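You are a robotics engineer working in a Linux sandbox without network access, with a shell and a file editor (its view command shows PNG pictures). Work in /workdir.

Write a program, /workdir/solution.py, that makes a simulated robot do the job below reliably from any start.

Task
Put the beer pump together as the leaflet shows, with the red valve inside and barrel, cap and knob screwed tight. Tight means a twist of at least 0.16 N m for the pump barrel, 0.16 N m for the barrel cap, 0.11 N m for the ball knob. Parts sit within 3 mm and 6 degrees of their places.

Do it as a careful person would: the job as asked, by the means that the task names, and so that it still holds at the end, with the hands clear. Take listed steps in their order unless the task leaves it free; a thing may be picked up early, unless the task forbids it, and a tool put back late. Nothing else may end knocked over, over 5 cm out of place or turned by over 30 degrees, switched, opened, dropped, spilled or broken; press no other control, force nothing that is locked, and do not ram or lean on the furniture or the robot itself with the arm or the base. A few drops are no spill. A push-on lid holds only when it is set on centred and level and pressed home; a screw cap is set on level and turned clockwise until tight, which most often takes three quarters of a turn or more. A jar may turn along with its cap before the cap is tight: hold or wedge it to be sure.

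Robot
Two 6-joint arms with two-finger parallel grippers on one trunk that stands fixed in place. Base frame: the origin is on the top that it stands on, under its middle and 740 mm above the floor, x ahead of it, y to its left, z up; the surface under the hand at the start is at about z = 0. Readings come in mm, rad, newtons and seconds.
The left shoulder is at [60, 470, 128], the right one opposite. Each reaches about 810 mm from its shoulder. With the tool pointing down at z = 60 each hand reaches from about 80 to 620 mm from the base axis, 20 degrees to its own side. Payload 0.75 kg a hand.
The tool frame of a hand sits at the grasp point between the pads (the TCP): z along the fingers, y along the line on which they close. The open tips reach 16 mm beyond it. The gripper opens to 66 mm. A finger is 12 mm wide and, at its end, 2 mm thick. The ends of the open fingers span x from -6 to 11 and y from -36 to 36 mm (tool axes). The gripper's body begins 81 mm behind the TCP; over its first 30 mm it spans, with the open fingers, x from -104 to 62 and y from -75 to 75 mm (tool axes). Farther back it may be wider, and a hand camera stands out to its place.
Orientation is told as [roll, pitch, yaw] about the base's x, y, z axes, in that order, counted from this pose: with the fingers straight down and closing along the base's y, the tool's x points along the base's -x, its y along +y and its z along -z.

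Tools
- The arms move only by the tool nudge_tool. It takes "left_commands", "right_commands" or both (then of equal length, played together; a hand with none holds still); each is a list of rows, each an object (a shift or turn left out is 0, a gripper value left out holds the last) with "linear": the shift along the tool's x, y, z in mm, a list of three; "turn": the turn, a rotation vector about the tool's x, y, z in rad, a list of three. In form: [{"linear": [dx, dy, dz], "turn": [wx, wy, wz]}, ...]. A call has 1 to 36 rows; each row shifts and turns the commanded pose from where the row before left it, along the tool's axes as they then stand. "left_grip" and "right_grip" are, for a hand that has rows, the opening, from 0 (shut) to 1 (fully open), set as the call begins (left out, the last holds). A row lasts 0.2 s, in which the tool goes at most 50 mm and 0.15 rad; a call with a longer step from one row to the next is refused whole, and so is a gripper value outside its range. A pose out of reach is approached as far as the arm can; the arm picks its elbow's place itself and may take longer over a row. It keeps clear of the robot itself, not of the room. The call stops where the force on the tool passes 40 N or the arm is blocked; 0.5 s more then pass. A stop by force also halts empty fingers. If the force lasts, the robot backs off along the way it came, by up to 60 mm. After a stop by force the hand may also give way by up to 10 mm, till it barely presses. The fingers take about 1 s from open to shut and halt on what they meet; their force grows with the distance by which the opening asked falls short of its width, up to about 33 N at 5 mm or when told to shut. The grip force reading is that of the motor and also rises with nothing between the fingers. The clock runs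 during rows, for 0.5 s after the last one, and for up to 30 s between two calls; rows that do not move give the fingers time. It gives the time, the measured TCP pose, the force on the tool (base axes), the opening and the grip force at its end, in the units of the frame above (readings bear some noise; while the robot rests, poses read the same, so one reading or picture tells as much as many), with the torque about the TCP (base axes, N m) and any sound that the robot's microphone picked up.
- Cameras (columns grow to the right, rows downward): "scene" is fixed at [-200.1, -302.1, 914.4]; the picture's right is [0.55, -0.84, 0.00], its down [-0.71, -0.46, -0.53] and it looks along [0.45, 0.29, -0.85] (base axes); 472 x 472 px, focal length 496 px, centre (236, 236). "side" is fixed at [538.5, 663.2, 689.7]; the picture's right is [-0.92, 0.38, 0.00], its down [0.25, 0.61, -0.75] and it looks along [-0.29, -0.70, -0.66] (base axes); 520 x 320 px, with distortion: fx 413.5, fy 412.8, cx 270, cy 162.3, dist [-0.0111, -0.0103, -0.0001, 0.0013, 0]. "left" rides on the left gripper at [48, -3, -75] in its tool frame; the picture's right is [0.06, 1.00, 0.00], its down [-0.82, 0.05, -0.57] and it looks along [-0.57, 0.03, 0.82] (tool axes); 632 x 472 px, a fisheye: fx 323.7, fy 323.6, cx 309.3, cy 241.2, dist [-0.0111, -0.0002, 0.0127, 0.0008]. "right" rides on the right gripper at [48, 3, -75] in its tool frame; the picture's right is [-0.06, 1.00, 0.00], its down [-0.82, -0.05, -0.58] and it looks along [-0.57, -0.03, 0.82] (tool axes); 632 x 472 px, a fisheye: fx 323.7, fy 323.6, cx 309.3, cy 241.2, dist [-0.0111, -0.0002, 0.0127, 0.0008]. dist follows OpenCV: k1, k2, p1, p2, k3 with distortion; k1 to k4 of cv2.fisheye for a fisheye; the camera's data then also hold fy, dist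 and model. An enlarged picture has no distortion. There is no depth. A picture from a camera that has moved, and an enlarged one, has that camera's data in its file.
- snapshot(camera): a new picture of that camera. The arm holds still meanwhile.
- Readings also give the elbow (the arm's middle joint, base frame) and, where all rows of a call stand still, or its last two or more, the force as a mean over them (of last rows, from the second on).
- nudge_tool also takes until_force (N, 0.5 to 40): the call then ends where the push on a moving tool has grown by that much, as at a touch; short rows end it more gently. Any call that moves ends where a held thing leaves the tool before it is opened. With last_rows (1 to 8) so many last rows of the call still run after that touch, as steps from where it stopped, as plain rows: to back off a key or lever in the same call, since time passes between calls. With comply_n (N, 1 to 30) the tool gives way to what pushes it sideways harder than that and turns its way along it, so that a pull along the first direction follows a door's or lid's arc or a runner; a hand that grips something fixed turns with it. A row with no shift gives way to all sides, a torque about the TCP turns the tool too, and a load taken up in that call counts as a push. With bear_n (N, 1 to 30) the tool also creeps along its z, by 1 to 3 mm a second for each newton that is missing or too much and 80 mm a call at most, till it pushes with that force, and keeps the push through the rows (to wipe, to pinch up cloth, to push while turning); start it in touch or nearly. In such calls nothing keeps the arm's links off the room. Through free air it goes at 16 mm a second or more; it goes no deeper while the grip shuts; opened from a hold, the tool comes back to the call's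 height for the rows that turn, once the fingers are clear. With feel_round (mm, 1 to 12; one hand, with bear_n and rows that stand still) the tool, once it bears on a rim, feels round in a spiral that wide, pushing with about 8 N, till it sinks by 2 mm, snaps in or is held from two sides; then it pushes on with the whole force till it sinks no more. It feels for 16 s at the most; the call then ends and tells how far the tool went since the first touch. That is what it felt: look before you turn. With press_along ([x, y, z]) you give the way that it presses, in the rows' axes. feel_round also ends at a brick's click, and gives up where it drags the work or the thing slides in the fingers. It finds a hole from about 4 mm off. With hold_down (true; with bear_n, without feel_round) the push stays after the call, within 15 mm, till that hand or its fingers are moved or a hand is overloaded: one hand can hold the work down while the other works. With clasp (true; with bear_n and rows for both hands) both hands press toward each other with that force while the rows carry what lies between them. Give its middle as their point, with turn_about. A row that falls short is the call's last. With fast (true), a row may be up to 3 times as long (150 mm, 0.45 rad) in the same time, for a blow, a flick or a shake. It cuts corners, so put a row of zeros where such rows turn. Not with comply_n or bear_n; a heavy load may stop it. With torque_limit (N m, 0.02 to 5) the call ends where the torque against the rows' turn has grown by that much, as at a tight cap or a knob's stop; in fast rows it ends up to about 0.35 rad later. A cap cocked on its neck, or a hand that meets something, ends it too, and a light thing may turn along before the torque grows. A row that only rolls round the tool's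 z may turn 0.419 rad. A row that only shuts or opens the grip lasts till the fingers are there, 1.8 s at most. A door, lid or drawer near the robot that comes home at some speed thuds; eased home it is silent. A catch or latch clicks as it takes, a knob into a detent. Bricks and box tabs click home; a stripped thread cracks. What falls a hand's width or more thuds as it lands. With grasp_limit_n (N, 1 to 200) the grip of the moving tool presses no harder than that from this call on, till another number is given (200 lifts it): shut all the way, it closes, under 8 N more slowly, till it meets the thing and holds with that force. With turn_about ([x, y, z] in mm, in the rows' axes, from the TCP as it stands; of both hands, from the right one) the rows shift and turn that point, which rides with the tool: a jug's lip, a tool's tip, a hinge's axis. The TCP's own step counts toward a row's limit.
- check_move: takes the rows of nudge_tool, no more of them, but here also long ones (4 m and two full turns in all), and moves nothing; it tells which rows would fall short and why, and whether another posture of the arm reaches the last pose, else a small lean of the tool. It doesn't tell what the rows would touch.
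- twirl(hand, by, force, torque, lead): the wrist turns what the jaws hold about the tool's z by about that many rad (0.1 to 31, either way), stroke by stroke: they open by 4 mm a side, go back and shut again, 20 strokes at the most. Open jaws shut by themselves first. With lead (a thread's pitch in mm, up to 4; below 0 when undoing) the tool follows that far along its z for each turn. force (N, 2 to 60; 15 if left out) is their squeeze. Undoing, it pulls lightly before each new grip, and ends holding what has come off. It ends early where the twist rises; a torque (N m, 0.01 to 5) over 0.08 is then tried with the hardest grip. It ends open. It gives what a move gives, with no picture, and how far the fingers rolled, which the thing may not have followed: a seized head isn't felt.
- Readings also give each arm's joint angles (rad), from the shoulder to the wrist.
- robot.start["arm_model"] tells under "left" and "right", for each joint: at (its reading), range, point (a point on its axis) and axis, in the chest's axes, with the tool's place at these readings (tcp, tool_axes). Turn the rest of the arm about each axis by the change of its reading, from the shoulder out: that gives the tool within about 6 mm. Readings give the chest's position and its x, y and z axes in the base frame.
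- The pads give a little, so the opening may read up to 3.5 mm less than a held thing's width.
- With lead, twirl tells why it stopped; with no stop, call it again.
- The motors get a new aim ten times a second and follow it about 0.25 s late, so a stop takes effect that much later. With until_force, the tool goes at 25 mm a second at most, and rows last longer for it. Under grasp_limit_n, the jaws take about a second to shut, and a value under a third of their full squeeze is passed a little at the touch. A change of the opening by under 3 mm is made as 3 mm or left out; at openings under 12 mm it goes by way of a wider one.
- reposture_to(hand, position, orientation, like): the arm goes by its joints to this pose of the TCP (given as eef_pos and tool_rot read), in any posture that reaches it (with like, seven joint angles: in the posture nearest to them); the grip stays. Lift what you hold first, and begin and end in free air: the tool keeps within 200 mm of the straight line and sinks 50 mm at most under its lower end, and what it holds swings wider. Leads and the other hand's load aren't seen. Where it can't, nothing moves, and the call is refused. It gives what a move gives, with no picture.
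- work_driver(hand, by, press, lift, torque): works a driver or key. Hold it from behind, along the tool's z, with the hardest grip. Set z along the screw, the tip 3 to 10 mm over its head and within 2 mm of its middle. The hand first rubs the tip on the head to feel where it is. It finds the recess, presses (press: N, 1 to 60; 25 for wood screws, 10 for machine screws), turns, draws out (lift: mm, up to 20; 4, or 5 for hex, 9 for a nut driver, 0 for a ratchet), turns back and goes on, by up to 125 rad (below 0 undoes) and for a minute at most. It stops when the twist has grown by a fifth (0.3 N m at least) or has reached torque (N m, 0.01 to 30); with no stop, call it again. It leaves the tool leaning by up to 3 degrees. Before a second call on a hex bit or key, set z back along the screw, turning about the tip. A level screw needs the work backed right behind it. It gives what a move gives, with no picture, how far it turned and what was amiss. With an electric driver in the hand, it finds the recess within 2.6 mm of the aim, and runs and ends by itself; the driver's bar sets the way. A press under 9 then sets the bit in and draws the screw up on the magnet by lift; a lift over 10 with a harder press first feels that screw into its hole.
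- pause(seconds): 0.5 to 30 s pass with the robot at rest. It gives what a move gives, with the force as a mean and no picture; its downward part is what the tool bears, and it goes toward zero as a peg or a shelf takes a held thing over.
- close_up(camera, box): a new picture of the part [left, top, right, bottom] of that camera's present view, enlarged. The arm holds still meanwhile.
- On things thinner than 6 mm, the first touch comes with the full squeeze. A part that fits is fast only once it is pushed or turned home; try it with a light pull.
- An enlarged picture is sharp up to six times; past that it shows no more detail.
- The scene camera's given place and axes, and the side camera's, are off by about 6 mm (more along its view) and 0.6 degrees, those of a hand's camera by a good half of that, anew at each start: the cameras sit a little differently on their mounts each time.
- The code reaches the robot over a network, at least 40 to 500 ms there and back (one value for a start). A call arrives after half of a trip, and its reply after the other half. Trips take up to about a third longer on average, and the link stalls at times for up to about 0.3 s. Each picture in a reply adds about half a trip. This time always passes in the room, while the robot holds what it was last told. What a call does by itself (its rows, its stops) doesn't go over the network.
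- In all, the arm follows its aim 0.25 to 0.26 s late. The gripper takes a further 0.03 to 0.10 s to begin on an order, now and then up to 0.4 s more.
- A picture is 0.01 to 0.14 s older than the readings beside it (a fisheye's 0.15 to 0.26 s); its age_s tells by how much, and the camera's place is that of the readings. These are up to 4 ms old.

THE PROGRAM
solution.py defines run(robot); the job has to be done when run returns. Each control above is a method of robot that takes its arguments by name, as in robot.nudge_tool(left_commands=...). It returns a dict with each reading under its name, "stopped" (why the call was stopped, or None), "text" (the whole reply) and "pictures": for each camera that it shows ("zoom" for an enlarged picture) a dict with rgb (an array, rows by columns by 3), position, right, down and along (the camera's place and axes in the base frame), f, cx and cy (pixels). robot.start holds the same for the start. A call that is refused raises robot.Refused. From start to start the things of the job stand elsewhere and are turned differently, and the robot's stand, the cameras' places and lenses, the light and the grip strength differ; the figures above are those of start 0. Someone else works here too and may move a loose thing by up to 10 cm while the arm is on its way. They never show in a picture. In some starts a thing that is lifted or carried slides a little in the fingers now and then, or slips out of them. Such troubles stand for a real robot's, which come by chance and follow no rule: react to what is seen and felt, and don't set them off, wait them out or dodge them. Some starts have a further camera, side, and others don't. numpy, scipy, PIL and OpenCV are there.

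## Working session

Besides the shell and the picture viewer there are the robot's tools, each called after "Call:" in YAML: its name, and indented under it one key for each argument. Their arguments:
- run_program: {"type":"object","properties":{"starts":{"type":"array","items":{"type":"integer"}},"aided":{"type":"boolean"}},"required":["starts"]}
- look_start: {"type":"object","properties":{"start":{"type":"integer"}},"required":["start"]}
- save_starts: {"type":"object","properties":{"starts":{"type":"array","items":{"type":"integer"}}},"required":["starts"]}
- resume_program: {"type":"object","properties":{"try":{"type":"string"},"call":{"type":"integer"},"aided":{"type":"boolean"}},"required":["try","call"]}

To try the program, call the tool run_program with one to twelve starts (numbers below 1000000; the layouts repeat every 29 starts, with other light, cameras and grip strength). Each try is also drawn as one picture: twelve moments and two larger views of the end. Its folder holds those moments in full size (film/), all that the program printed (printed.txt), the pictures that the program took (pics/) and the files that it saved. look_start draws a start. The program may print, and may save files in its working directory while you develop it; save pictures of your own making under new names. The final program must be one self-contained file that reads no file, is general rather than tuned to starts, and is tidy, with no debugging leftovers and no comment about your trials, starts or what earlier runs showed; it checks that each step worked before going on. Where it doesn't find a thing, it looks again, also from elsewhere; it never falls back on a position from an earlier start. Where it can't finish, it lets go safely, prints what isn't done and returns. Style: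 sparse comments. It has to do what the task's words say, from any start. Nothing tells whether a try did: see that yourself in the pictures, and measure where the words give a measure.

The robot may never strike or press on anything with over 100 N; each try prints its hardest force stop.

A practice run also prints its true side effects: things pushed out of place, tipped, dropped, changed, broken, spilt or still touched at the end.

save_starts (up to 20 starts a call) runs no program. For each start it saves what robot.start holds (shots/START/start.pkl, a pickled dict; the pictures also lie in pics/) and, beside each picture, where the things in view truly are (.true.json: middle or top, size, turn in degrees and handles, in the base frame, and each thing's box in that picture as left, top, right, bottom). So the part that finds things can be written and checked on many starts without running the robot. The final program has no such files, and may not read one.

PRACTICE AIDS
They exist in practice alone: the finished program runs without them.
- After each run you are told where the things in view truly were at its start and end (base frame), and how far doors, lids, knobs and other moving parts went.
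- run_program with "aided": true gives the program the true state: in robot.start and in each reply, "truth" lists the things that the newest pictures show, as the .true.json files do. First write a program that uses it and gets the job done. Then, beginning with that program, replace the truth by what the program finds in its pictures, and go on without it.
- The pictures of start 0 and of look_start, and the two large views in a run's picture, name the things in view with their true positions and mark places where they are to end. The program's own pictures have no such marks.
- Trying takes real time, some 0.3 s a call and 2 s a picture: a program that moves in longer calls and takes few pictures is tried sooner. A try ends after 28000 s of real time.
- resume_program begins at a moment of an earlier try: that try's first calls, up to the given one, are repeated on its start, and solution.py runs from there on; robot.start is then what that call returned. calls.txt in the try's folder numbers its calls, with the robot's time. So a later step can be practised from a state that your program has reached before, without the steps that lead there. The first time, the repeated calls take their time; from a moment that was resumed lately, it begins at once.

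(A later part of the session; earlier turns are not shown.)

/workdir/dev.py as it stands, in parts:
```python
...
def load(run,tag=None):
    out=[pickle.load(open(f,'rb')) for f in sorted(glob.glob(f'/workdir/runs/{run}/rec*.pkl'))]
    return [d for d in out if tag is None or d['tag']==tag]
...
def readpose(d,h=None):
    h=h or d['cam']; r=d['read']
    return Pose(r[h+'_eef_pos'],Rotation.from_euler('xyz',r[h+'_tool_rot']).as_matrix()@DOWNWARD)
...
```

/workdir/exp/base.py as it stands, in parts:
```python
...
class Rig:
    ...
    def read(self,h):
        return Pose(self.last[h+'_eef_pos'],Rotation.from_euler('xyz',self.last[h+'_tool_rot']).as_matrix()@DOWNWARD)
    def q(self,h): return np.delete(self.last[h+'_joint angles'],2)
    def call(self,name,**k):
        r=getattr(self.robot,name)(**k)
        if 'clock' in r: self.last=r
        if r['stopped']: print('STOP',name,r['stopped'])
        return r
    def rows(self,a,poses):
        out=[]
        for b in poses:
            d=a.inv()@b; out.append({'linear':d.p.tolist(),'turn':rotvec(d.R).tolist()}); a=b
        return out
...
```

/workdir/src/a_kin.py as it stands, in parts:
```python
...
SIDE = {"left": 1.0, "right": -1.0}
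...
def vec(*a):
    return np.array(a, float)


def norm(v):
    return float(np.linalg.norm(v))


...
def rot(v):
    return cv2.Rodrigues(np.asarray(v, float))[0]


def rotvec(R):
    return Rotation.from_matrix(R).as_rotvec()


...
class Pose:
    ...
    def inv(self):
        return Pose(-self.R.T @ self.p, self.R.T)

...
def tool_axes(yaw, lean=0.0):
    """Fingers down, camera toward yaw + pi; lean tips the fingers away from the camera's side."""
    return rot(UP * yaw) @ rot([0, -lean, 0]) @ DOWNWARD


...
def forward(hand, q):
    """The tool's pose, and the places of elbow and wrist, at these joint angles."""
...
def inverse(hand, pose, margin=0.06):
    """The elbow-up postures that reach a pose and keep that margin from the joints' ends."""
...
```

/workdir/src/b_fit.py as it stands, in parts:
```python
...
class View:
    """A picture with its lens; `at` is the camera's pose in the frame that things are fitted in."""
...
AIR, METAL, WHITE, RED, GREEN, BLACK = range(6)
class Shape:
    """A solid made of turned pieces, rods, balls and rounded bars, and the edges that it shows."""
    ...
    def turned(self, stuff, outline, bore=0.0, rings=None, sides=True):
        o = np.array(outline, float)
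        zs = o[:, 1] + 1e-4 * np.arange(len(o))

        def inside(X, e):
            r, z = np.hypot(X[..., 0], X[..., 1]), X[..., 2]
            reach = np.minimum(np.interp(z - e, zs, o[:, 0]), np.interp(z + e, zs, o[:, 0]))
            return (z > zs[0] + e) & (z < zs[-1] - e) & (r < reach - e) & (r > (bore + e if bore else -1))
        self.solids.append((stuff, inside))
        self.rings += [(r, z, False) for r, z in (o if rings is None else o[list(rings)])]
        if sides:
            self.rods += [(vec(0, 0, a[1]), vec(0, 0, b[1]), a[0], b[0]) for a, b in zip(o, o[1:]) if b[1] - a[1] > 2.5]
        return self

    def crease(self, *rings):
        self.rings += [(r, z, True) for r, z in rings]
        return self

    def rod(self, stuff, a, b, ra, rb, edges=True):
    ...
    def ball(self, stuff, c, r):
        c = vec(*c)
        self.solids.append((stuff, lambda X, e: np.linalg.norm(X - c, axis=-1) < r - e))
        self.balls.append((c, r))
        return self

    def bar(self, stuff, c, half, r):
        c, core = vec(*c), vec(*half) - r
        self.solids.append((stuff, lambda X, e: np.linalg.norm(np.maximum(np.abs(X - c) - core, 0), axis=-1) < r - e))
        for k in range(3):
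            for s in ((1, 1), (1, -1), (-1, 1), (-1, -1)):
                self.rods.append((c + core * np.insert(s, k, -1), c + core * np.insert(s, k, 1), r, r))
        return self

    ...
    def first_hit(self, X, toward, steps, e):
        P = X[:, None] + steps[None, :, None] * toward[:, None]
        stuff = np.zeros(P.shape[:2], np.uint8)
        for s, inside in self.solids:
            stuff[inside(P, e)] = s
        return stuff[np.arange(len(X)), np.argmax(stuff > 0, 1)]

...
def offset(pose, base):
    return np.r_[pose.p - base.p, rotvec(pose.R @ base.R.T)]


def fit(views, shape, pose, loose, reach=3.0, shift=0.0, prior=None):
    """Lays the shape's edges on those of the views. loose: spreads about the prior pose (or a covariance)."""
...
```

View /workdir/v/a.png

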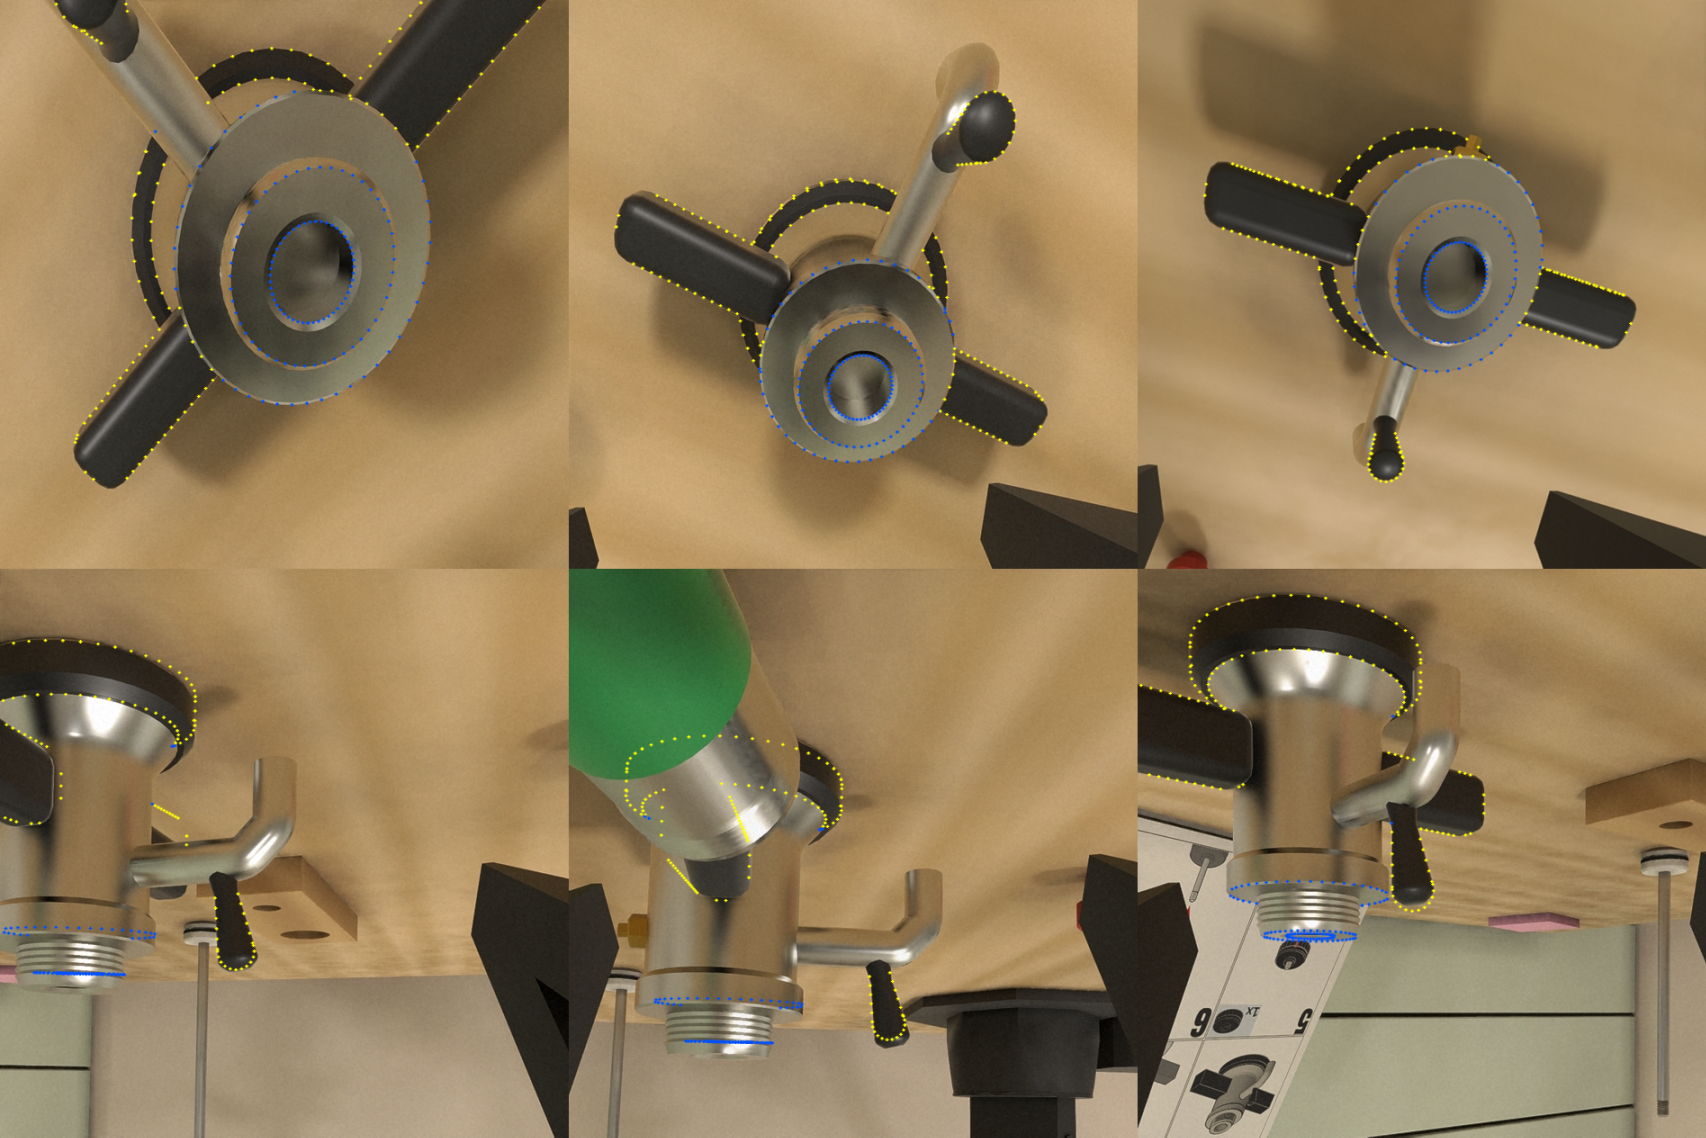

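```bash
cd /workdir; python3 - <<'E'
import re
s=open('src/b_fit.py').read()
s=s.replace("""            return (z > zs[0] + e) & (z < zs[-1] - e) & (r < reach - e) & (r > (bore + e if bore else -1))
        self.solids.append((stuff, inside))""","""            return (z > zs[0] + e) & (z < zs[-1] - e) & (r < reach - e) & (r > (bore + e if bore else -1))
        wide = o[:, 0].max()
        self.solids.append((stuff, inside, vec(-wide, -wide, zs[0]), vec(wide, wide, zs[-1])))""")
s=s.replace("""        self.solids.append((stuff, inside))
        if edges""","""        self.solids.append((stuff, inside, np.minimum(a - ra, b - rb), np.maximum(a + ra, b + rb)))
        if edges""")
s=s.replace("""np.linalg.norm(X - c, axis=-1) < r - e))""","""np.linalg.norm(X - c, axis=-1) < r - e, c - r, c + r))""")
s=s.replace("""        self.solids.append((stuff, lambda X, e: np.linalg.norm(np.maximum(np.abs(X - c) - core, 0), axis=-1) < r - e))""",
"""        self.solids.append((stuff, lambda X, e: np.linalg.norm(np.maximum(np.abs(X - c) - core, 0), axis=-1) < r - e,
                            c - half, c + half))""")
s=s.replace("""        P = X[:, None] + steps[None, :, None] * toward[:, None]
        stuff = np.zeros(P.shape[:2], np.uint8)
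        for s, inside in self.solids:
            stuff[inside(P, e)] = s
""","""        stuff = np.zeros((len(X), len(steps)), np.uint8)
        slope = 1 / np.where(np.abs(toward) < 1e-9, 1e-9, toward)
        for s, inside, low, high in self.solids:
            a, b = (low - X) * slope, (high - X) * slope
            i, k = np.nonzero((steps > np.minimum(a, b).max(1)[:, None]) & (steps < np.maximum(a, b).min(1)[:, None]))
            hit = inside(X[i] + steps[k, None] * toward[i], e)
            stuff[i[hit], k[hit]] = s
""")
open('src/b_fit.py','w').write(s)
E
cat > src/c_shapes.py <<'E'

# ---------------------------------------------------------------- the parts, z along the pump's axis

def body_shape():
    s = Shape()
    s.turned(METAL, [(29, 12), (21.5, 21), (21.5, 63), (24, 63), (24, 72)], rings=[], sides=False).crease((24, 71.8))
    s.turned(METAL, [(15, 72), (15, 83), (14.2, 84)], bore=7, rings=[], sides=False).crease((14.2, 84), (7.3, 83.6))
    s.turned(BLACK, [(34, 0), (34, 9), (29, 12)])
    for k in (1, -1):
        s.bar(BLACK, (0, k * 44, 34), (7.9, 24, 10), 5.1)
    for a, b in (((-20, 0, 54), (-55, 0, 54)), ((-55, 0, 54), (-63, 0, 46)), ((-63, 0, 46), (-63, 0, 33))):
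        s.rod(METAL, a, b, 5, 5, edges=False)
    return s.rod(BLACK, (-47.1, 0, 60), (-50.6, 0, 77), 3.1, 5.2).ball(BLACK, (-50.6, 0, 77), 5.2)

E
cat > /tmp/t.py <<'E'
exec(open('/workdir/dev.py').read())
S=body_shape(); out=[]
for run in ('005_start20','005_start9','005_start16'):
  for d in load(run):
    v=View(d['pic']); B=Pose([310,50,0])
    F=fit([v],S,B,[15,15,15,.1,.1,.1],reach=5,shift=30)
    for _ in range(2):
        if F.share<0.85: F=fit([v],S,F.pose,[25,25,25,.15,.15,.15],reach=6,shift=8,prior=B)
    F=fit([v],S,F.pose,[25,25,25,.15,.15,.15],reach=1.5)
    C=B@F.pose.inv()@v.at
    T=readpose(d); M=T.inv()@v.told
    Tt=C@M.inv()
    out.append(dict(run=run,h=d['cam'],C=(C.p,C.R),told=(v.told.p,v.told.R),T=(T.p,T.R),q=np.delete(d['read'][d['cam']+'_joint angles'],2),share=F.share,cmd=d['cmd'][d['cam']],info=F.info,force=d['read'][d['cam']+'_ft_force']))
    if run=='005_start20': print(d['cam'],round(F.share,2),'dp',Tt.p-T.p,'dR base',np.degrees(rotvec(Tt.R@T.R.T)),'dR tool',np.degrees(rotvec(T.R.T@Tt.R)),out[-1]['q'])
pickle.dump(out,open('/workdir/exp/cal1.pkl','wb'))
print(np.sort([o['share'] for o in out])[:15])
E
time python3 /tmp/t.py
```

```text
right 0.93 dp [ 1.85  6.86 -0.77] dR base [-2.35 -5.57 -0.39] dR tool [-1.99 -5.71  0.42] [ 1.07  0.7   0.72 -0.    1.72  1.8 ]
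right 0.87 dp [ 0.32  9.17 -3.06] dR base [-2.1  -5.5  -2.43] dR tool [6.06 1.77 0.85] [ 1.1   0.79  0.36  0.11  1.74 -0.38]
right 0.96 dp [ 0.73  7.25 -1.09] dR base [-2.41 -5.23 -1.68] dR tool [-1.2  -5.61  1.76] [ 1.04  0.74  0.48 -0.    1.93  1.68]
right 0.93 dp [2.76 9.7  4.95] dR base [-1.29 -5.46 -0.08] dR tool [ 0.63 -5.43 -1.24] [ 1.23  0.46  0.99 -0.18  1.44  1.33]
right 0.93 dp [ 2.66  7.2  -0.57] dR base [-2.03 -5.52 -0.36] dR tool [-2.94 -5.09  0.4 ] [ 1.1   0.61  0.81 -0.01  1.72  1.98]
right 0.99 dp [ 1.44  6.43 -5.36] dR base [-2.77 -5.11 -0.23] dR tool [-2.61 -5.19 -0.33] [1.   0.67 0.78 0.2  1.61 1.98]
right 0.93 dp [-0.43  9.52 -1.36] dR base [-0.83 -6.45 -1.14] dR tool [2.75 5.88 1.18] [ 1.25  0.83  0.5  -0.01  1.82 -1.33]
right 0.96 dp [ 1.33  7.57 -1.21] dR base [-2.31 -5.39 -1.09] dR tool [ 1.65 -5.67  0.81] [1.1  0.85 0.49 0.01 1.76 1.22]
right 0.93 dp [ 1.43  7.3  -1.43] dR base [-2.17 -5.32 -1.34] dR tool [ 0.59 -5.68  1.49] [ 1.11  0.81  0.48 -0.01  1.87  1.4 ]
right 0.95 dp [-0.92 10.2   3.93] dR base [-0.1  -6.56 -0.22] dR tool [-0.4   6.55  0.24] [ 1.28  0.76  0.65 -0.24  1.67 -1.93]
right 0.93 dp [-1.04  5.44 -2.  ] dR base [-1.28 -5.1  -2.02] dR tool [-3.9  -3.49  2.08] [ 1.16  0.88  0.33 -0.01  1.94  2.25]
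right 0.92 dp [-0.26  7.78  1.15] dR base [-1.64 -5.68 -2.22] dR tool [ 6.14 -0.81  1.28] [ 1.17  0.83  0.34 -0.12  1.8   0.01]
right 0.95 dp [ 1.15  6.97 -1.37] dR base [-1.92 -5.54 -0.72] dR tool [-4.37 -3.89  0.83] [ 1.09  0.69  0.68 -0.    1.78  2.27]
right 0.93 dp [ 1.28 10.87  2.54] dR base [-0.19 -6.53  0.52] dR tool [ 0.23  6.54 -0.39] [ 1.31  0.55  0.98 -0.14  1.6  -1.79]
right 0.92 dp [ 0.56  7.11 -1.  ] dR base [-1.53 -5.14 -1.71] dR tool [-2.55 -4.71  1.74] [ 1.16  0.78  0.46 -0.01  1.91  1.95]
right 0.92 dp [ 1.5   8.15 -1.9 ] dR base [-2.72 -5.76 -0.97] dR tool [ 5.13 -3.84  0.61] [1.07 0.82 0.52 0.04 1.74 0.59]
right 0.93 dp [-1.03  5.66 -2.57] dR base [-2.33 -5.46 -1.89] dR tool [ 3.97 -4.37  1.97] [ 1.1   0.97  0.25 -0.    1.94  0.77]
right 0.95 dp [-0.36  9.16 -0.2 ] dR base [-0.68 -6.34 -1.19] dR tool [-0.59  6.32  1.29] [ 1.23  0.71  0.58 -0.06  1.85 -1.91]
right 0.99 dp [-1.61  8.65 -1.65] dR base [-0.97 -6.02 -1.99] dR tool [-0.59  6.06  2.03] [ 1.18  0.8   0.39 -0.01  1.95 -1.9 ]
right 0.91 dp [ 1.59 10.84  1.05] dR base [-1.22 -6.14  0.07] dR tool [ 3.74  4.39 -2.43] [ 1.22  0.26  1.24  0.04  1.26 -1.03]
right 0.94 dp [ 2.56  7.49 -0.69] dR base [-1.77 -5.51  0.16] dR tool [-4.33 -3.85 -0.12] [ 1.12  0.62  0.88 -0.    1.65  2.28]
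right 0.93 dp [ 2.15  9.92 -1.32] dR base [-2.16 -6.14 -1.06] dR tool [6.19 2.26 0.11] [ 1.13  0.62  0.71  0.07  1.67 -0.45]
left 0.94 dp [-8.3  -2.08  1.03] dR base [-0.69  0.08  0.66] dR tool [-0.6  -0.35 -0.67] [ 1.13  0.43  0.98 -0.    1.73 -1.61]
left 0.91 dp [-2.44 -7.42  1.64] dR base [-1.7  -0.08  0.4 ] dR tool [ 1.59  0.1  -0.73] [ 1.11  0.6   0.8  -0.18  1.67  1.19]
left 0.84 dp [ 0.11 -4.59  1.31] dR base [-1.43 -0.53  0.67] dR tool [ 1.21  0.92 -0.67] [ 1.01  0.45  1.05 -0.    1.65  2.01]
left 0.88 dp [-7.75 -6.35  2.91] dR base [-0.92  0.28  0.85] dR tool [ 0.08 -1.02 -0.77] [ 1.02  0.38  1.26  0.18  1.43 -0.63]
left 0.87 dp [-1.17 -6.68  0.68] dR base [-1.54 -0.34  0.55] dR tool [ 1.57  0.11 -0.55] [1.   0.64 0.59 0.   1.9  1.28]
left 0.99 dp [-8.11 -1.21  0.37] dR base [-0.8  -0.03  0.64] dR tool [-0.68 -0.08 -0.76] [ 1.22  0.36  1.23 -0.17  1.53 -1.8 ]
left 0.96 dp [-8.34 -1.59  0.8 ] dR base [-0.72 -0.16  0.65] dR tool [-0.72 -0.11 -0.66] [ 1.08  0.48  0.85 -0.01  1.8  -1.69]
left 0.92 dp [-4.89 -8.04  3.55] dR base [-1.2   0.11  0.93] dR tool [ 0.7  -1.02 -0.89] [0.92 0.37 1.24 0.19 1.34 0.03]
left 0.93 dp [-8.46 -2.06  0.66] dR base [-0.68  0.05  0.62] dR tool [-0.62 -0.28 -0.62] [ 1.18  0.38  0.95 -0.    1.81 -1.62]
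left 0.92 dp [-0.17 -7.16  1.5 ] dR base [-1.42 -0.37  0.86] dR tool [ 1.5   0.14 -0.79] [0.93 0.41 1.23 0.05 1.5  1.27]
left 0.9 dp [-8.42 -6.88  0.85] dR base [-1.    0.22  0.65] dR tool [ 0.28 -0.99 -0.65] [ 1.07  0.51  0.97 -0.01  1.67 -0.45]
left 0.91 dp [-9.35 -5.    1.84] dR base [-0.96  0.43  0.62] dR tool [-0.12 -0.84 -0.88] [ 1.12  0.17  1.41 -0.07  1.25 -0.86]
left 0.94 dp [-8.38 -5.94  0.51] dR base [-1.05  0.21  0.62] dR tool [ 0.14 -1.05 -0.63] [ 1.07  0.63  0.69 -0.01  1.82 -0.57]
left 0.91 dp [ 1.09 -4.48  1.69] dR base [-1.17 -0.77  1.02] dR tool [ 1.54  0.39 -0.69] [0.79 0.46 1.05 0.23 1.61 1.66]
left 0.97 dp [-7.5  -1.62  1.29] dR base [-0.67 -0.2   0.81] dR tool [-0.69  0.06 -0.81] [ 1.07  0.34  1.31 -0.    1.5  -1.87]
left 0.92 dp [-0.22 -6.96  3.16] dR base [-1.49 -0.08  0.82] dR tool [ 1.4   0.33 -0.92] [1.01 0.26 1.46 0.02 1.23 1.4 ]
left 0.92 dp [-9.1  -2.26  0.31] dR base [-0.81 -0.04  0.58] dR tool [-0.62 -0.51 -0.58] [ 1.08  0.76  0.39 -0.01  2.   -1.34]
left 0.89 dp [-8.11 -6.05  2.47] dR base [-0.94  0.49  0.77] dR tool [ 0.24 -0.99 -0.82] [ 1.12  0.36  1.36  0.09  1.29 -0.6 ]
left 0.88 dp [-0.53 -7.05  1.39] dR base [-1.42 -0.46  0.81] dR tool [ 1.49  0.09 -0.8 ] [0.93 0.36 1.22 0.01 1.57 1.3 ]
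left 0.92 dp [-8.85 -1.77  0.55] dR base [-0.79  0.47  0.52] dR tool [-0.46 -0.49 -0.81] [ 1.34  0.13  1.44 -0.3   1.37 -1.55]
left 0.92 dp [-1.46 -6.81  1.1 ] dR base [-1.57 -0.25  0.6 ] dR tool [ 1.57  0.27 -0.61] [ 1.06  0.61  0.72 -0.    1.8   1.38]
left 0.92 dp [-7.82 -0.82  0.71] dR base [-0.83 -0.01  0.51] dR tool [-0.74 -0.01 -0.63] [ 1.27  0.47  0.87 -0.15  1.77 -1.89]
[0.83 0.83 0.83 0.84 0.85 0.85 0.86 0.87 0.87 0.88 0.88 0.88 0.88 0.88 0.89]
real	1m4.684s
user	1m4.577s
sys	0m1.117s
```

```bash
cd /workdir; cat > /tmp/t.py <<'E'
exec(open('/workdir/dev.py').read())
from scipy.optimize import least_squares
O=pickle.load(open('exp/cal1.pkl','rb'))
B=Pose([310,50,0])
def axes(h,q):
    P=forward(h,q)[0]; J=[]
    for k in range(6):
        Q=forward(h,q+1e-5*np.eye(6)[k])[0]; J.append(offset(Q,P)/1e-5)
    return np.array(J).T
def grav(h,q):
    def U(q):
        P,e,w=forward(h,q); return 1.0*e[2]+0.9*w[2]+0.7*P(vec(-15,0,-100))[2]
    return np.array([(U(q+1e-4*np.eye(6)[k])-U(q))/1e-4 for k in range(6)])*9.81e-3
for terms in (['q','m'],['q','m','g'],['q','m','t'],['q','m','b'],['q','m','t','g'],['q','m','b','g'],['q','m','b','g','t','s']):
  print(terms)
  for run in ('005_start20','005_start9','005_start16'):
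    for h in SIDE:
        D=[o for o in O if o['run']==run and o['h']==h]
        M=Pose([48,-3*SIDE[h],-74.5],rot([-0.4905,-0.4612,1.4597] if h=='left' else [-0.4687,-0.4979,1.5745]))
        for o in D:
            T=Pose(*o['told'])@M.inv(); o['qq']=min(inverse(h,T,-1),key=lambda q:norm(q-o['q'])); o['g']=grav(h,o['qq'])
            o['s']=np.sign(min(inverse(h,Pose(*o['cmd']),-1),key=lambda q:norm(q-o['q']))-o['qq'])
        sz=dict(q=6,m=6,g=6,t=3,b=6,s=6)
        def un(x):
            p={k:np.zeros(n) for k,n in sz.items()}; i=0
            for k in terms: p[k]=x[i:i+sz[k]]; i+=sz[k]
            return p
        def res(x,raw=False):
            p=un(x); r=[]
            for o in D:
                T=forward(h,o['qq']+p['q']/100+p['g']*o['g']/100+p['s']*o['s']/300)[0]
                T=Pose(rot(p['b'][3:]/100)@(T.p-B.p)+B.p+p['b'][:3]+p['t'],rot(p['b'][3:]/100)@T.R)
                C=T@Pose(M.p+p['m'][:3],rot(p['m'][3:]/100)@M.R)
                E=C@Pose(*o['C']).inv()
                r.append(np.r_[E(vec(310,50,60))-vec(310,50,60),np.degrees(rotvec(E.R))*2])
            return np.array(r) if raw else np.r_[np.ravel(r),x*0.03]
        x=least_squares(res,np.zeros(sum(sz[k] for k in terms))).x; r=res(x,True); p=un(x)
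        print(' ',run[4:],h[0],'rms',r.std(0)*[1,1,1,.5,.5,.5],*[f'{k} {np.round(p[k],1)}' for k in terms if len(terms)==4 and 'b' in terms or terms==['q','m','t']])
E
time python3 /tmp/t.py
```

```text
['q', 'm']
  start20 l rms [0.41 0.46 0.55 0.09 0.1  0.05]
  start20 r rms [0.53 0.56 0.37 0.09 0.12 0.13]
  start9 l rms [0.84 0.96 0.82 0.11 0.15 0.08]
  start9 r rms [0.46 0.28 0.3  0.13 0.19 0.04]
  start16 l rms [0.16 0.22 0.32 0.05 0.13 0.02]
  start16 r rms [0.37 0.32 0.45 0.07 0.1  0.04]
['q', 'm', 'g']
  start20 l rms [0.28 0.38 0.25 0.12 0.08 0.06]
  start20 r rms [0.44 0.55 0.26 0.08 0.16 0.13]
  start9 l rms [0.51 0.8  0.36 0.19 0.2  0.08]
  start9 r rms [0.38 0.26 0.16 0.16 0.18 0.06]
  start16 l rms [0.14 0.19 0.29 0.05 0.11 0.03]
  start16 r rms [0.25 0.29 0.2  0.07 0.08 0.05]
['q', 'm', 't']
  start20 l rms [0.11 0.12 0.22 0.05 0.08 0.04] q [-0.3  0.7 -1.   0.8 -1.6  1.3] m [-2.2 -3.2 -1.7  0.7  0.1  0.3] t [-6.9  0.3  0.1]
  start20 r rms [0.34 0.49 0.24 0.06 0.11 0.14] q [  3.5   1.8  -3.  -11.   -0.1   1.5] m [-1.4  0.5  0.3  0.7  0.5  1.2] t [-3.5  4.6 -0.9]
  start9 l rms [0.2  0.19 0.22 0.07 0.13 0.09] q [ 1.9  0.6 -0.1 -7.   5.4 -3.1] m [ 0.5  0.4  1.6 -0.4  0.1  2.9] t [ 9.7 -2.9  0.6]
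  start9 r rms [0.18 0.14 0.15 0.04 0.07 0.03] q [-1.  -0.1  0.5  3.4  3.5  1.3] m [ 2.6  4.6  3.2  0.2  0.3 -0.8] t [ 8.9 -2.1  1.8]
  start16 l rms [0.11 0.1  0.28 0.06 0.12 0.02] q [ 0.5  0.2 -0.1 -1.2 -1.3  2.5] m [ 3.3 -1.2 -0.  -0.1 -0.1 -2. ] t [-2.5  0.1  0.7]
  start16 r rms [0.13 0.15 0.2  0.06 0.08 0.03] q [-1.   0.3 -0.9  3.3 -0.6 -3.7] m [ 1.4 -3.2  1.7  0.   0.3 -2.2] t [-3.  -1.9  0.7]
['q', 'm', 'b']
  start20 l rms [0.1  0.1  0.2  0.05 0.06 0.04]
  start20 r rms [0.34 0.5  0.24 0.05 0.09 0.13]
  start9 l rms [0.21 0.21 0.18 0.06 0.06 0.08]
  start9 r rms [0.18 0.13 0.14 0.04 0.08 0.03]
  start16 l rms [0.11 0.13 0.26 0.05 0.07 0.03]
  start16 r rms [0.13 0.16 0.2  0.05 0.06 0.02]
['q', 'm', 't', 'g']
  start20 l rms [0.12 0.12 0.21 0.05 0.06 0.04]
  start20 r rms [0.34 0.49 0.24 0.05 0.1  0.14]
  start9 l rms [0.2  0.2  0.18 0.06 0.08 0.07]
  start9 r rms [0.16 0.14 0.15 0.04 0.07 0.03]
  start16 l rms [0.11 0.11 0.29 0.04 0.09 0.02]
  start16 r rms [0.13 0.13 0.19 0.05 0.07 0.03]
['q', 'm', 'b', 'g']
  start20 l rms [0.11 0.1  0.19 0.05 0.06 0.03] q [ 0.6  0.4 -0.4  1.  -1.7  1.3] m [-2.3 -3.2  0.   0.7  0.1  0.3] b [-2.5  3.6  0.4  0.4 -0.1  0.9] g [-0.   0.   0.1 -0.5 -0.7 -0.8]
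  start20 r rms [0.34 0.5  0.24 0.05 0.09 0.13] q [  4.3   1.1  -2.8 -11.2  -0.2   1.5] m [-1.5  0.6  1.2  0.7  0.6  1.1] b [-0.3  1.5 -4.7 -0.7  0.5 -0.9] g [-0.   0.   0.  -0.1 -0.4  4.2]
  start9 l rms [0.2  0.21 0.17 0.06 0.06 0.06] q [ 0.6 -0.9  0.3 -7.1  5.4 -3.1] m [ 0.4  0.4  4.2 -0.4  0.   2.9] b [ 3.3 -5.4 -3.3  1.   0.7 -1.3] g [ 0.  -0.   0.  -1.1 -0.9 -4.8]
  start9 r rms [0.16 0.14 0.14 0.04 0.07 0.03] q [-2.4 -0.2  1.1  3.4  3.5  1.3] m [ 2.6  4.6  3.3  0.2  0.3 -0.8] b [ 1.7  2.   2.7  0.2 -0.1  1.4] g [ 0.  -0.   0.1 -0.1 -0.1  0.9]
  start16 l rms [0.11 0.13 0.26 0.04 0.07 0.03] q [ 1.  -0.6  0.3 -1.4 -1.3  2.4] m [ 3.2 -1.3  1.1 -0.  -0.1 -1.9] b [-1.2  1.4 -1.5  0.4  0.5  0.6] g [-0.  -0.   0.1 -0.5 -0.5 -0.5]
  start16 r rms [0.12 0.13 0.2  0.05 0.06 0.02] q [-0.6 -0.6 -0.4  3.2 -0.6 -3.8] m [ 1.4 -3.2  2.9  0.   0.3 -2.2] b [-1.8 -3.7 -2.7 -0.7  0.5 -0.4] g [-0.  -0.   0.1 -0.3 -0.7 -1.4]
['q', 'm', 'b', 'g', 't', 's']
  start20 l rms [0.1  0.09 0.16 0.05 0.06 0.03]
  start20 r rms [0.34 0.49 0.24 0.05 0.09 0.13]
  start9 l rms [0.18 0.19 0.16 0.06 0.06 0.06]
  start9 r rms [0.16 0.13 0.14 0.04 0.07 0.04]
  start16 l rms [0.11 0.13 0.25 0.05 0.07 0.03]
  start16 r rms [0.11 0.13 0.19 0.05 0.06 0.02]
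real	1m32.528s
user	1m32.140s
sys	0m0.234s
```

```bash
cd /workdir; cat > exp/e3.py <<'E'
def run(robot):
    g=Rig(robot); out=[]
    def qq(h): return min(inverse(h,g.read(h),-1),key=lambda q:norm(q-g.q(h)))
    def both(Q,n=1,still=0):
        k={}
        for h in SIDE:
            q0=min(inverse(h,g.cmd[h],-1),key=lambda q:norm(q-Q[h]))
            P=[forward(h,q0+(Q[h]-q0)*t)[0] for t in np.linspace(0,1,n+1)[1:]]; P+=[P[-1]]*still
            k[h+'_commands']=g.rows(g.cmd[h],P); g.cmd[h]=P[-1]
        r=g.call('nudge_tool',**k)
        out.append({h:(Q[h].copy(),qq(h),r[h+'_ft_force'],r[h+'_wrist_torque']) for h in SIDE})
        return r
    for h in SIDE:
        P=Pose([260,200*SIDE[h],260],tool_axes(-SIDE[h]*0.9))
        r=g.call('reposture_to',hand=h,position=P.p.tolist(),orientation=[0,0,-SIDE[h]*0.9]); g.cmd[h]=P
        print(g.read(h).p-P.p, r[h+'_tool_rot'])
    print(r['text'][-600:])
    for p in ([260,200,260],[280,140,120],[200,330,330]):
        Q={h:inverse(h,Pose(vec(*p)*[1,SIDE[h],1],tool_axes(-SIDE[h]*0.9)))[0] for h in SIDE}
        both(Q,10)
        for d in [0.06,0,-0.06,0]: both({h:Q[h]+d for h in SIDE},3); both({h:Q[h]+d for h in SIDE},3)
        for d in list(np.arange(-1,-9,-1))+list(np.arange(-7,5,1)): both({h:Q[h]+d*0.005 for h in SIDE})
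    pickle.dump(out,open('fr.pkl','wb'))
E
cat src/a_kin.py exp/base.py exp/e3.py > solution.py
```

```text
(no output)
```

Call:
run_program:
  starts: [20,38,74]

```text
start 20: the program ran to its end; ended at 100 s after 89 calls; force stops 0; side effects: none; picture: runs/008_start20/film.png
truly, at the start (base frame, mm): check valve middle [162.0, 109.0, 12.0], turned -134.0 degrees; pump plunger middle [400.0, 372.0, 88.0], turned -135.0 degrees; pump barrel middle [312.0, -189.0, 21.0], turned 73.0 degrees; barrel cap middle [391.0, -59.0, 12.0], turned -118.0 degrees; ball knob middle [298.0, -291.0, 17.0], turned -89.0 degrees; beer pump body middle [293.0, 50.0, 42.0], turned -90.0 degrees; drying block middle [315.0, 295.0, 9.0], turned -90.0 degrees; leaflet middle [605.0, 39.0, 133.0], turned -108.0 degrees
truly, at the end (base frame, mm): check valve middle [162.0, 109.0, 12.0], turned -134.0 degrees; pump plunger middle [400.0, 372.0, 88.0], turned -135.0 degrees; pump barrel middle [312.0, -189.0, 21.0], turned 73.0 degrees; barrel cap middle [391.0, -59.0, 12.0], turned -118.0 degrees; ball knob middle [298.0, -291.0, 17.0], turned -89.0 degrees; drying block middle [315.0, 295.0, 9.0], turned -90.0 degrees; beer pump body middle [293.0, 50.0, 42.0], turned -90.0 degrees
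[ 3.4 -1.4 -7.7] [0.002, 0.024, -0.883]
[ 2.4  1.2 -7.4] [0.0, 0.023, 0.888]
_force: [3.3, -3.9, 1.9]
left_wrist_torque: [0.03, 0.02, 0.05]
left_grip_width: 66.1
left_gripper_force: 0.0
left_joint angles: [0.929, -0.052, 0.0, 1.552, 0.0, 1.669, 0.044]
left_elbow: [86.1, 435.0, 431.1]
right_eef_pos: [262.4, -198.8, 252.6]
right_tool_rot: [0.0, 0.023, 0.888]
right_ft_force: [2.7, 3.4, 3.4]
right_wrist_torque: [0.03, 0.04, -0.03]
right_grip_width: 66.1
right_gripper_force: 0.0
right_joint angles: [0.93, -0.052, 0.0, 1.552, 0.0, 1.667, 0.04]
right_elbow: [86.0, -435.0, 431.1]
chest position: [-0.1, 0.2, 128.1]
chest axes: [[1.0, 0.0, 0.0], [0.0, 1.0, 0.0], [0.0, 0.0, 1.0]]

start 38: the program ran to its end; ended at 86 s after 89 calls; force stops 0; side effects: none; picture: runs/008_start38/film.png
truly, at the start (base frame, mm): check valve middle [197.0, 130.0, 12.0], turned 164.0 degrees; pump plunger middle [117.0, 245.0, 88.0], turned 144.0 degrees; pump barrel middle [424.0, 15.0, 21.0], turned 41.0 degrees; barrel cap middle [433.0, -184.0, 12.0], turned -168.0 degrees; ball knob middle [243.0, -78.0, 17.0], turned -174.0 degrees; beer pump body middle [293.0, 50.0, 42.0], turned -90.0 degrees; drying block middle [315.0, 295.0, 9.0], turned -90.0 degrees; leaflet middle [637.0, 151.0, 133.0], turned -89.0 degrees
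truly, at the end (base frame, mm): check valve middle [197.0, 130.0, 12.0], turned 164.0 degrees; pump plunger middle [117.0, 245.0, 88.0], turned 144.0 degrees; pump barrel middle [424.0, 15.0, 21.0], turned 41.0 degrees; barrel cap middle [433.0, -184.0, 12.0], turned -168.0 degrees; ball knob middle [243.0, -78.0, 17.0], turned -174.0 degrees; drying block middle [315.0, 295.0, 9.0], turned -90.0 degrees; beer pump body middle [293.0, 50.0, 42.0], turned -90.0 degrees
[ 3.4 -1.7 -7.7] [-0.002, 0.024, -0.89]
[ 0.4  2.9 -7.2] [-0.004, 0.024, 0.894]
5, -3.0, 0.9]
left_wrist_torque: [-0.02, -0.03, 0.03]
left_grip_width: 66.1
left_gripper_force: 0.1
left_joint angles: [0.927, -0.049, 0.0, 1.548, 0.003, 1.667, 0.035]
left_elbow: [87.1, 434.0, 431.0]
right_eef_pos: [260.4, -197.1, 252.8]
right_tool_rot: [-0.004, 0.024, 0.894]
right_ft_force: [1.1, 4.0, 2.0]
right_wrist_torque: [0.04, 0.05, -0.05]
right_grip_width: 66.1
right_gripper_force: 0.0
right_joint angles: [0.939, -0.051, 0.0, 1.548, -0.002, 1.669, 0.044]
right_elbow: [86.1, -433.9, 431.2]
chest position: [0.0, 0.1, 128.0]
chest axes: [[1.0, 0.0, 0.0], [0.0, 1.0, 0.0], [0.0, 0.0, 1.0]]

start 74: the program ran to its end; ended at 111 s after 89 calls; force stops 0; side effects: none; picture: runs/008_start74/film.png
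truly, at the start (base frame, mm): check valve middle [203.0, 20.0, 12.0], turned -2.0 degrees; pump plunger middle [99.0, 250.0, 88.0], turned 108.0 degrees; pump barrel middle [159.0, -111.0, 21.0], turned 54.0 degrees; barrel cap middle [316.0, -243.0, 12.0], turned 61.0 degrees; ball knob middle [321.0, -120.0, 17.0], turned 50.0 degrees; beer pump body middle [293.0, 50.0, 42.0], turned -90.0 degrees; drying block middle [315.0, 295.0, 9.0], turned -90.0 degrees; leaflet middle [629.0, 59.0, 133.0], turned -93.0 degrees
truly, at the end (base frame, mm): check valve middle [203.0, 20.0, 12.0], turned -2.0 degrees; pump plunger middle [99.0, 250.0, 88.0], turned 108.0 degrees; pump barrel middle [159.0, -111.0, 21.0], turned 54.0 degrees; barrel cap middle [316.0, -243.0, 12.0], turned 61.0 degrees; ball knob middle [321.0, -120.0, 17.0], turned 50.0 degrees; drying block middle [315.0, 295.0, 9.0], turned -90.0 degrees; beer pump body middle [293.0, 50.0, 42.0], turned -90.0 degrees
[-0.3 -3.5 -7.4] [0.002, 0.028, -0.902]
[ 2.6  0.7 -7.3] [-0.003, 0.021, 0.892]
 [1.8, -3.7, 2.6]
left_wrist_torque: [0.04, -0.02, 0.03]
left_grip_width: 66.1
left_gripper_force: 0.0
left_joint angles: [0.941, -0.052, 0.0, 1.55, 0.0, 1.669, 0.037]
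left_elbow: [85.9, 435.1, 430.9]
right_eef_pos: [262.6, -199.3, 252.7]
right_tool_rot: [-0.003, 0.021, 0.892]
right_ft_force: [2.5, 3.6, 2.3]
right_wrist_torque: [-0.05, 0.0, -0.01]
right_grip_width: 66.1
right_gripper_force: 0.1
right_joint angles: [0.93, -0.054, 0.0, 1.553, -0.002, 1.665, 0.037]
right_elbow: [86.0, -434.9, 431.0]
chest position: [0.1, -0.1, 127.8]
chest axes: [[1.0, 0.0, 0.0], [0.0, 1.0, 0.0], [0.0, 0.0, 1.0]]
```

```bash
cd /workdir; cat > /tmp/t.py <<'E'
exec(open('/workdir/dev.py').read())
np.set_printoptions(precision=1)
for f in sorted(glob.glob('runs/008*/fr.pkl')):
    O=pickle.load(open(f,'rb')); print(f)
    if '20' in f:
      for k,o in enumerate(O[:29]): print(k,(o['right'][0]-O[0]['right'][0])[0].round(3),(o['right'][0]-o['right'][1])*1e3,(o['left'][0]-o['left'][1])*1e3,o['right'][2])
    for b in (0,29,58):
        for h in SIDE:
            e=lambda k:(O[b+k][h][0]-O[b+k][h][1])*1e3
            print(h[0],'half',(e(7)-e(3))/2,'mid',(e(7)+e(3))/2,'slow half',(e(28)-e(16))/2)
E
python3 /tmp/t.py
```

```text
runs/008_start20/fr.pkl
0 0.0 [  3.9 -20.   -3.3  -0.9  -0.7  -6.2] [  3.4 -21.   -2.5   0.8  -2.6 -11.5] [2.5, 3.0, 1.9]
1 0.06 [ 1.7  0.5 -5.6  5.2  4.2  2.8] [ 5.4 -0.4 -1.2  5.2  6.6  5.5] [0.0, 0.1, 3.0]
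2 0.06 [ 1.7 -0.8 -7.4  5.9  4.2  3. ] [ 4.9 -1.1 -3.5  4.9  5.6  6. ] [1.1, 0.4, 2.2]
3 0.0 [ -1.3 -19.9 -27.9  -3.7   1.9  -4.6] [ -6.4 -19.2 -29.3  -1.6   6.5  -4.5] [-1.2, 0.6, -1.5]
4 0.0 [ -1.1 -18.4 -26.8  -3.5   5.3  -4.4] [ -5.8 -17.6 -29.4  -1.5   7.   -3.9] [0.2, 0.3, -1.7]
5 -0.06 [ -5.7 -17.7 -26.2  -4.9  -2.8  -2.8] [ -8.5 -18.6 -20.5  -0.4  -5.7  -6.3] [-0.6, 0.1, -2.7]
6 -0.06 [ -4.5 -16.5 -24.5  -4.3  -1.5  -0.7] [ -8.1 -17.7 -19.3  -0.5  -5.8  -5.9] [-0.2, -0.1, -2.9]
7 0.0 [-0.6 -5.4 -0.7  6.   3.8  3.9] [ 7.6 -9.1  3.9  6.9  1.  11.3] [0.9, 0.7, 2.2]
8 0.0 [-0.1 -5.3 -1.7  3.9  3.9  4.3] [ 7.  -7.1 -1.7  4.9  3.7  9.5] [0.6, 0.0, 2.2]
9 -0.005 [ -5.1 -11.9  -5.6  -1.1  -0.6  -0.7] [  2.4 -13.2  -6.2  -1.2  -2.8   4.8] [-0.2, 0.3, 0.9]
10 -0.01 [ -4.5 -15.8 -12.5  -2.8   3.1  -2.9] [  2.1 -19.1  -9.5  -5.   -3.6   3.6] [0.6, 2.3, 1.3]
11 -0.015 [ -9.8 -20.8 -17.2  -0.8  -2.3  -7.7] [  0.3 -23.8 -14.5  -2.8   0.1   0.2] [-0.5, 0.0, -2.0]
12 -0.02 [ -9.9 -21.3 -20.8  -2.6   0.7  -6.6] [ -4.2 -25.1 -14.2  -2.5   2.   -3.9] [-1.2, 1.5, -3.3]
13 -0.025 [ -8.9 -24.2 -19.1  -3.5  -0.1  -5.4] [ -6.1 -28.7  -7.4  -0.3  -4.3  -7.3] [-1.1, 0.4, -2.9]
14 -0.03 [ -6.  -25.1 -17.6  -5.4  -3.6  -7.3] [ -7.8 -26.7 -11.7  -0.2  -1.   -8.8] [-0.4, 0.8, -2.9]
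15 -0.035 [ -8.3 -26.6 -14.7  -1.3  -5.  -11.1] [ -8.1 -25.  -17.2   0.7   1.9  -9.1] [-0.8, 0.1, -1.4]
16 -0.04 [ -8.4 -23.3 -18.7  -2.4  -3.2 -11.2] [-10.9 -22.6 -19.4   0.6   1.8 -11.8] [-1.0, 0.1, -2.3]
17 -0.035 [ -2.5 -17.5 -14.6  -3.5   3.9  -5.8] [ -3.7 -17.2 -13.4   2.4   2.4  -4.6] [1.2, 1.8, -1.0]
18 -0.03 [  0.8 -12.7  -8.9   0.6  -0.6  -2.2] [  2.2 -11.5  -9.1   5.4   7.5   1.2] [0.0, -0.8, -0.6]
19 -0.025 [ 2.8 -7.7 -3.5  1.8  3.9 -0.5] [ 2.8 -7.8 -2.3  5.6 -1.2  1.9] [0.6, 0.3, 1.5]
20 -0.02 [-0.1 -5.  -1.4  4.   1.  -1.4] [ 1.8 -4.8 -0.4  5.8  1.9  2.7] [0.9, -0.8, 2.4]
21 -0.015 [ 3.1 -4.2 -4.2 -0.2  3.2  1.2] [ 2.3 -3.7 -1.4  2.7 -0.1  2.7] [0.1, -0.4, 1.0]
22 -0.01 [ 3.4 -3.4 -6.6  3.5  3.7  3.4] [ 3.2 -3.8  0.5  2.6 -1.   3.3] [1.1, 0.1, 2.8]
23 -0.005 [ 4.9 -2.4 -4.6 -0.6  5.9  4.3] [ 2.8 -3.1  0.2  4.3 -1.3  0.6] [1.0, 0.5, 2.2]
24 0.0 [ 4.4 -3.  -4.7 -0.1  5.7  5.4] [ 3.  -3.6 -1.3  4.9 -0.2  2.4] [1.4, 0.0, 2.6]
25 0.005 [ 4.7 -4.4 -2.2  0.5  7.7  5.3] [-1.3 -0.2 -5.6  4.2  1.9 -1.4] [1.0, 0.2, 0.8]
26 0.01 [ 1.9 -6.  -4.   3.6  6.3  2.3] [ 1.6 -1.  -4.7  4.5  0.9  1.1] [-0.1, -0.4, 1.3]
27 0.015 [  6.6 -10.4   1.1  -2.1   2.9   7.9] [ 4.1 -3.4  0.9  4.8 -3.1  5. ] [0.1, -1.5, 1.0]
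28 0.02 [ 8.5 -9.   3.5  1.2  3.3  8.5] [ 4.5 -2.2 -2.9  3.   2.9  4.7] [0.6, -0.6, 2.6]
l half [ 7.   5.  16.6  4.3 -2.7  7.9] mid [  0.6 -14.1 -12.7   2.7   3.8   3.4] slow half [ 7.7 10.2  8.3  1.2  0.5  8.3]
r half [ 0.3  7.3 13.6  4.9  1.   4.3] mid [ -0.9 -12.6 -14.3   1.1   2.9  -0.3] slow half [ 8.5  7.1 11.1  1.8  3.2  9.9]
l half [ 3.6  8.7 14.5  6.8 -1.6  3. ] mid [  1.1 -16.4  -7.3   0.1  -3.4  -0.4] slow half [ 7.6 11.4  4.  -0.1  0.6  8.1]
r half [ 7.1 13.3  4.6  2.3  5.   8.3] mid [ -0.7 -16.8  -1.9  -0.6  -9.4  -1.4] slow half [ 5.1 15.   2.1  1.8  5.4  4.9]
l half [ 8.5  5.1 12.2  2.2  0.1  8.3] mid [  1.9  -2.1 -10.    0.4  -0.9   2.1] slow half [2.3 7.  7.3 4.9 1.9 2.9]
r half [8.2 7.1 9.  0.1 5.5 5.7] mid [ -0.5  -3.  -10.9  -1.   -0.8   0.6] slow half [4.  4.7 7.8 3.7 3.5 1.2]
runs/008_start38/fr.pkl
l half [ 4.   9.6 12.9  0.9 -1.4  8.1] mid [ -1.4  -5.6 -17.6   1.1   2.2  -2.3] slow half [3.5 7.7 9.5 2.9 0.2 3. ]
r half [ 7.3 11.4  3.6 -0.2  4.6  7.7] mid [  5.8 -13.7  -8.    3.1  -2.9   2.6] slow half [ 2.4 10.1  4.3  5.8  3.4  2.7]
l half [ 3.7 15.2  4.5  0.8  4.9  5.9] mid [ -0.4 -19.2  -4.5   0.   -3.9  -0.8] slow half [ 6.9 11.5  8.5 -0.5  2.5  6.1]
r half [ 8.8 10.9  8.5  2.2  3.   8. ] mid [ -0.7 -19.9  -8.6   1.8   3.8  -2.2] slow half [ 0.9 11.7  4.6  5.2  5.3  0.7]
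l half [11.   5.7  8.2  1.3  2.9 11.5] mid [-0.2 -7.5 -7.6  0.8 -1.4  2. ] slow half [6.1 3.3 9.1 1.1 2.9 4.9]
r half [13.4  4.6  6.6  0.1  2.4  9.4] mid [ -1.2 -10.2  -4.4   0.1  -0.9  -2.2] slow half [7.  6.1 5.4 2.6 1.4 4.9]
runs/008_start74/fr.pkl
l half [ 9.8  3.3 14.8  1.9 -0.1 12.4] mid [  1.3  -9.9 -12.6   0.1   0.5   0.8] slow half [5.5 8.9 7.7 1.3 5.3 1.4]
r half [ 5.5  8.9  9.   0.8 -0.4  8. ] mid [  0.8 -11.8 -11.7  -0.9   1.1   0.2] slow half [ 2.9 10.8  6.4  2.3  4.2 -1.1]
l half [ 6.7 12.5  3.8  2.1  6.1  4. ] mid [  1.3 -15.1  -7.5  -0.1  -1.9   0.4] slow half [6.4 9.8 8.5 4.  2.9 2.1]
r half [ 2.4 12.8  6.1  4.2  4.9  0.5] mid [ -2.  -14.2 -10.4   3.   -0.7  -0.5] slow half [ 5.   9.2  8.7  3.6 -0.7  4.4]
l half [ 6.   5.7  8.9 -0.4  3.   4.3] mid [ -1.1  -4.8 -10.6   0.2  -0.2  -1.5] slow half [0.5 8.4 5.8 1.1 4.9 0.9]
r half [5.4 6.2 7.3 3.4 3.  5.1] mid [  1.4  -1.5 -16.7   1.9   2.3   4.5] slow half [7.  4.4 9.1 2.2 3.5 2.7]
```

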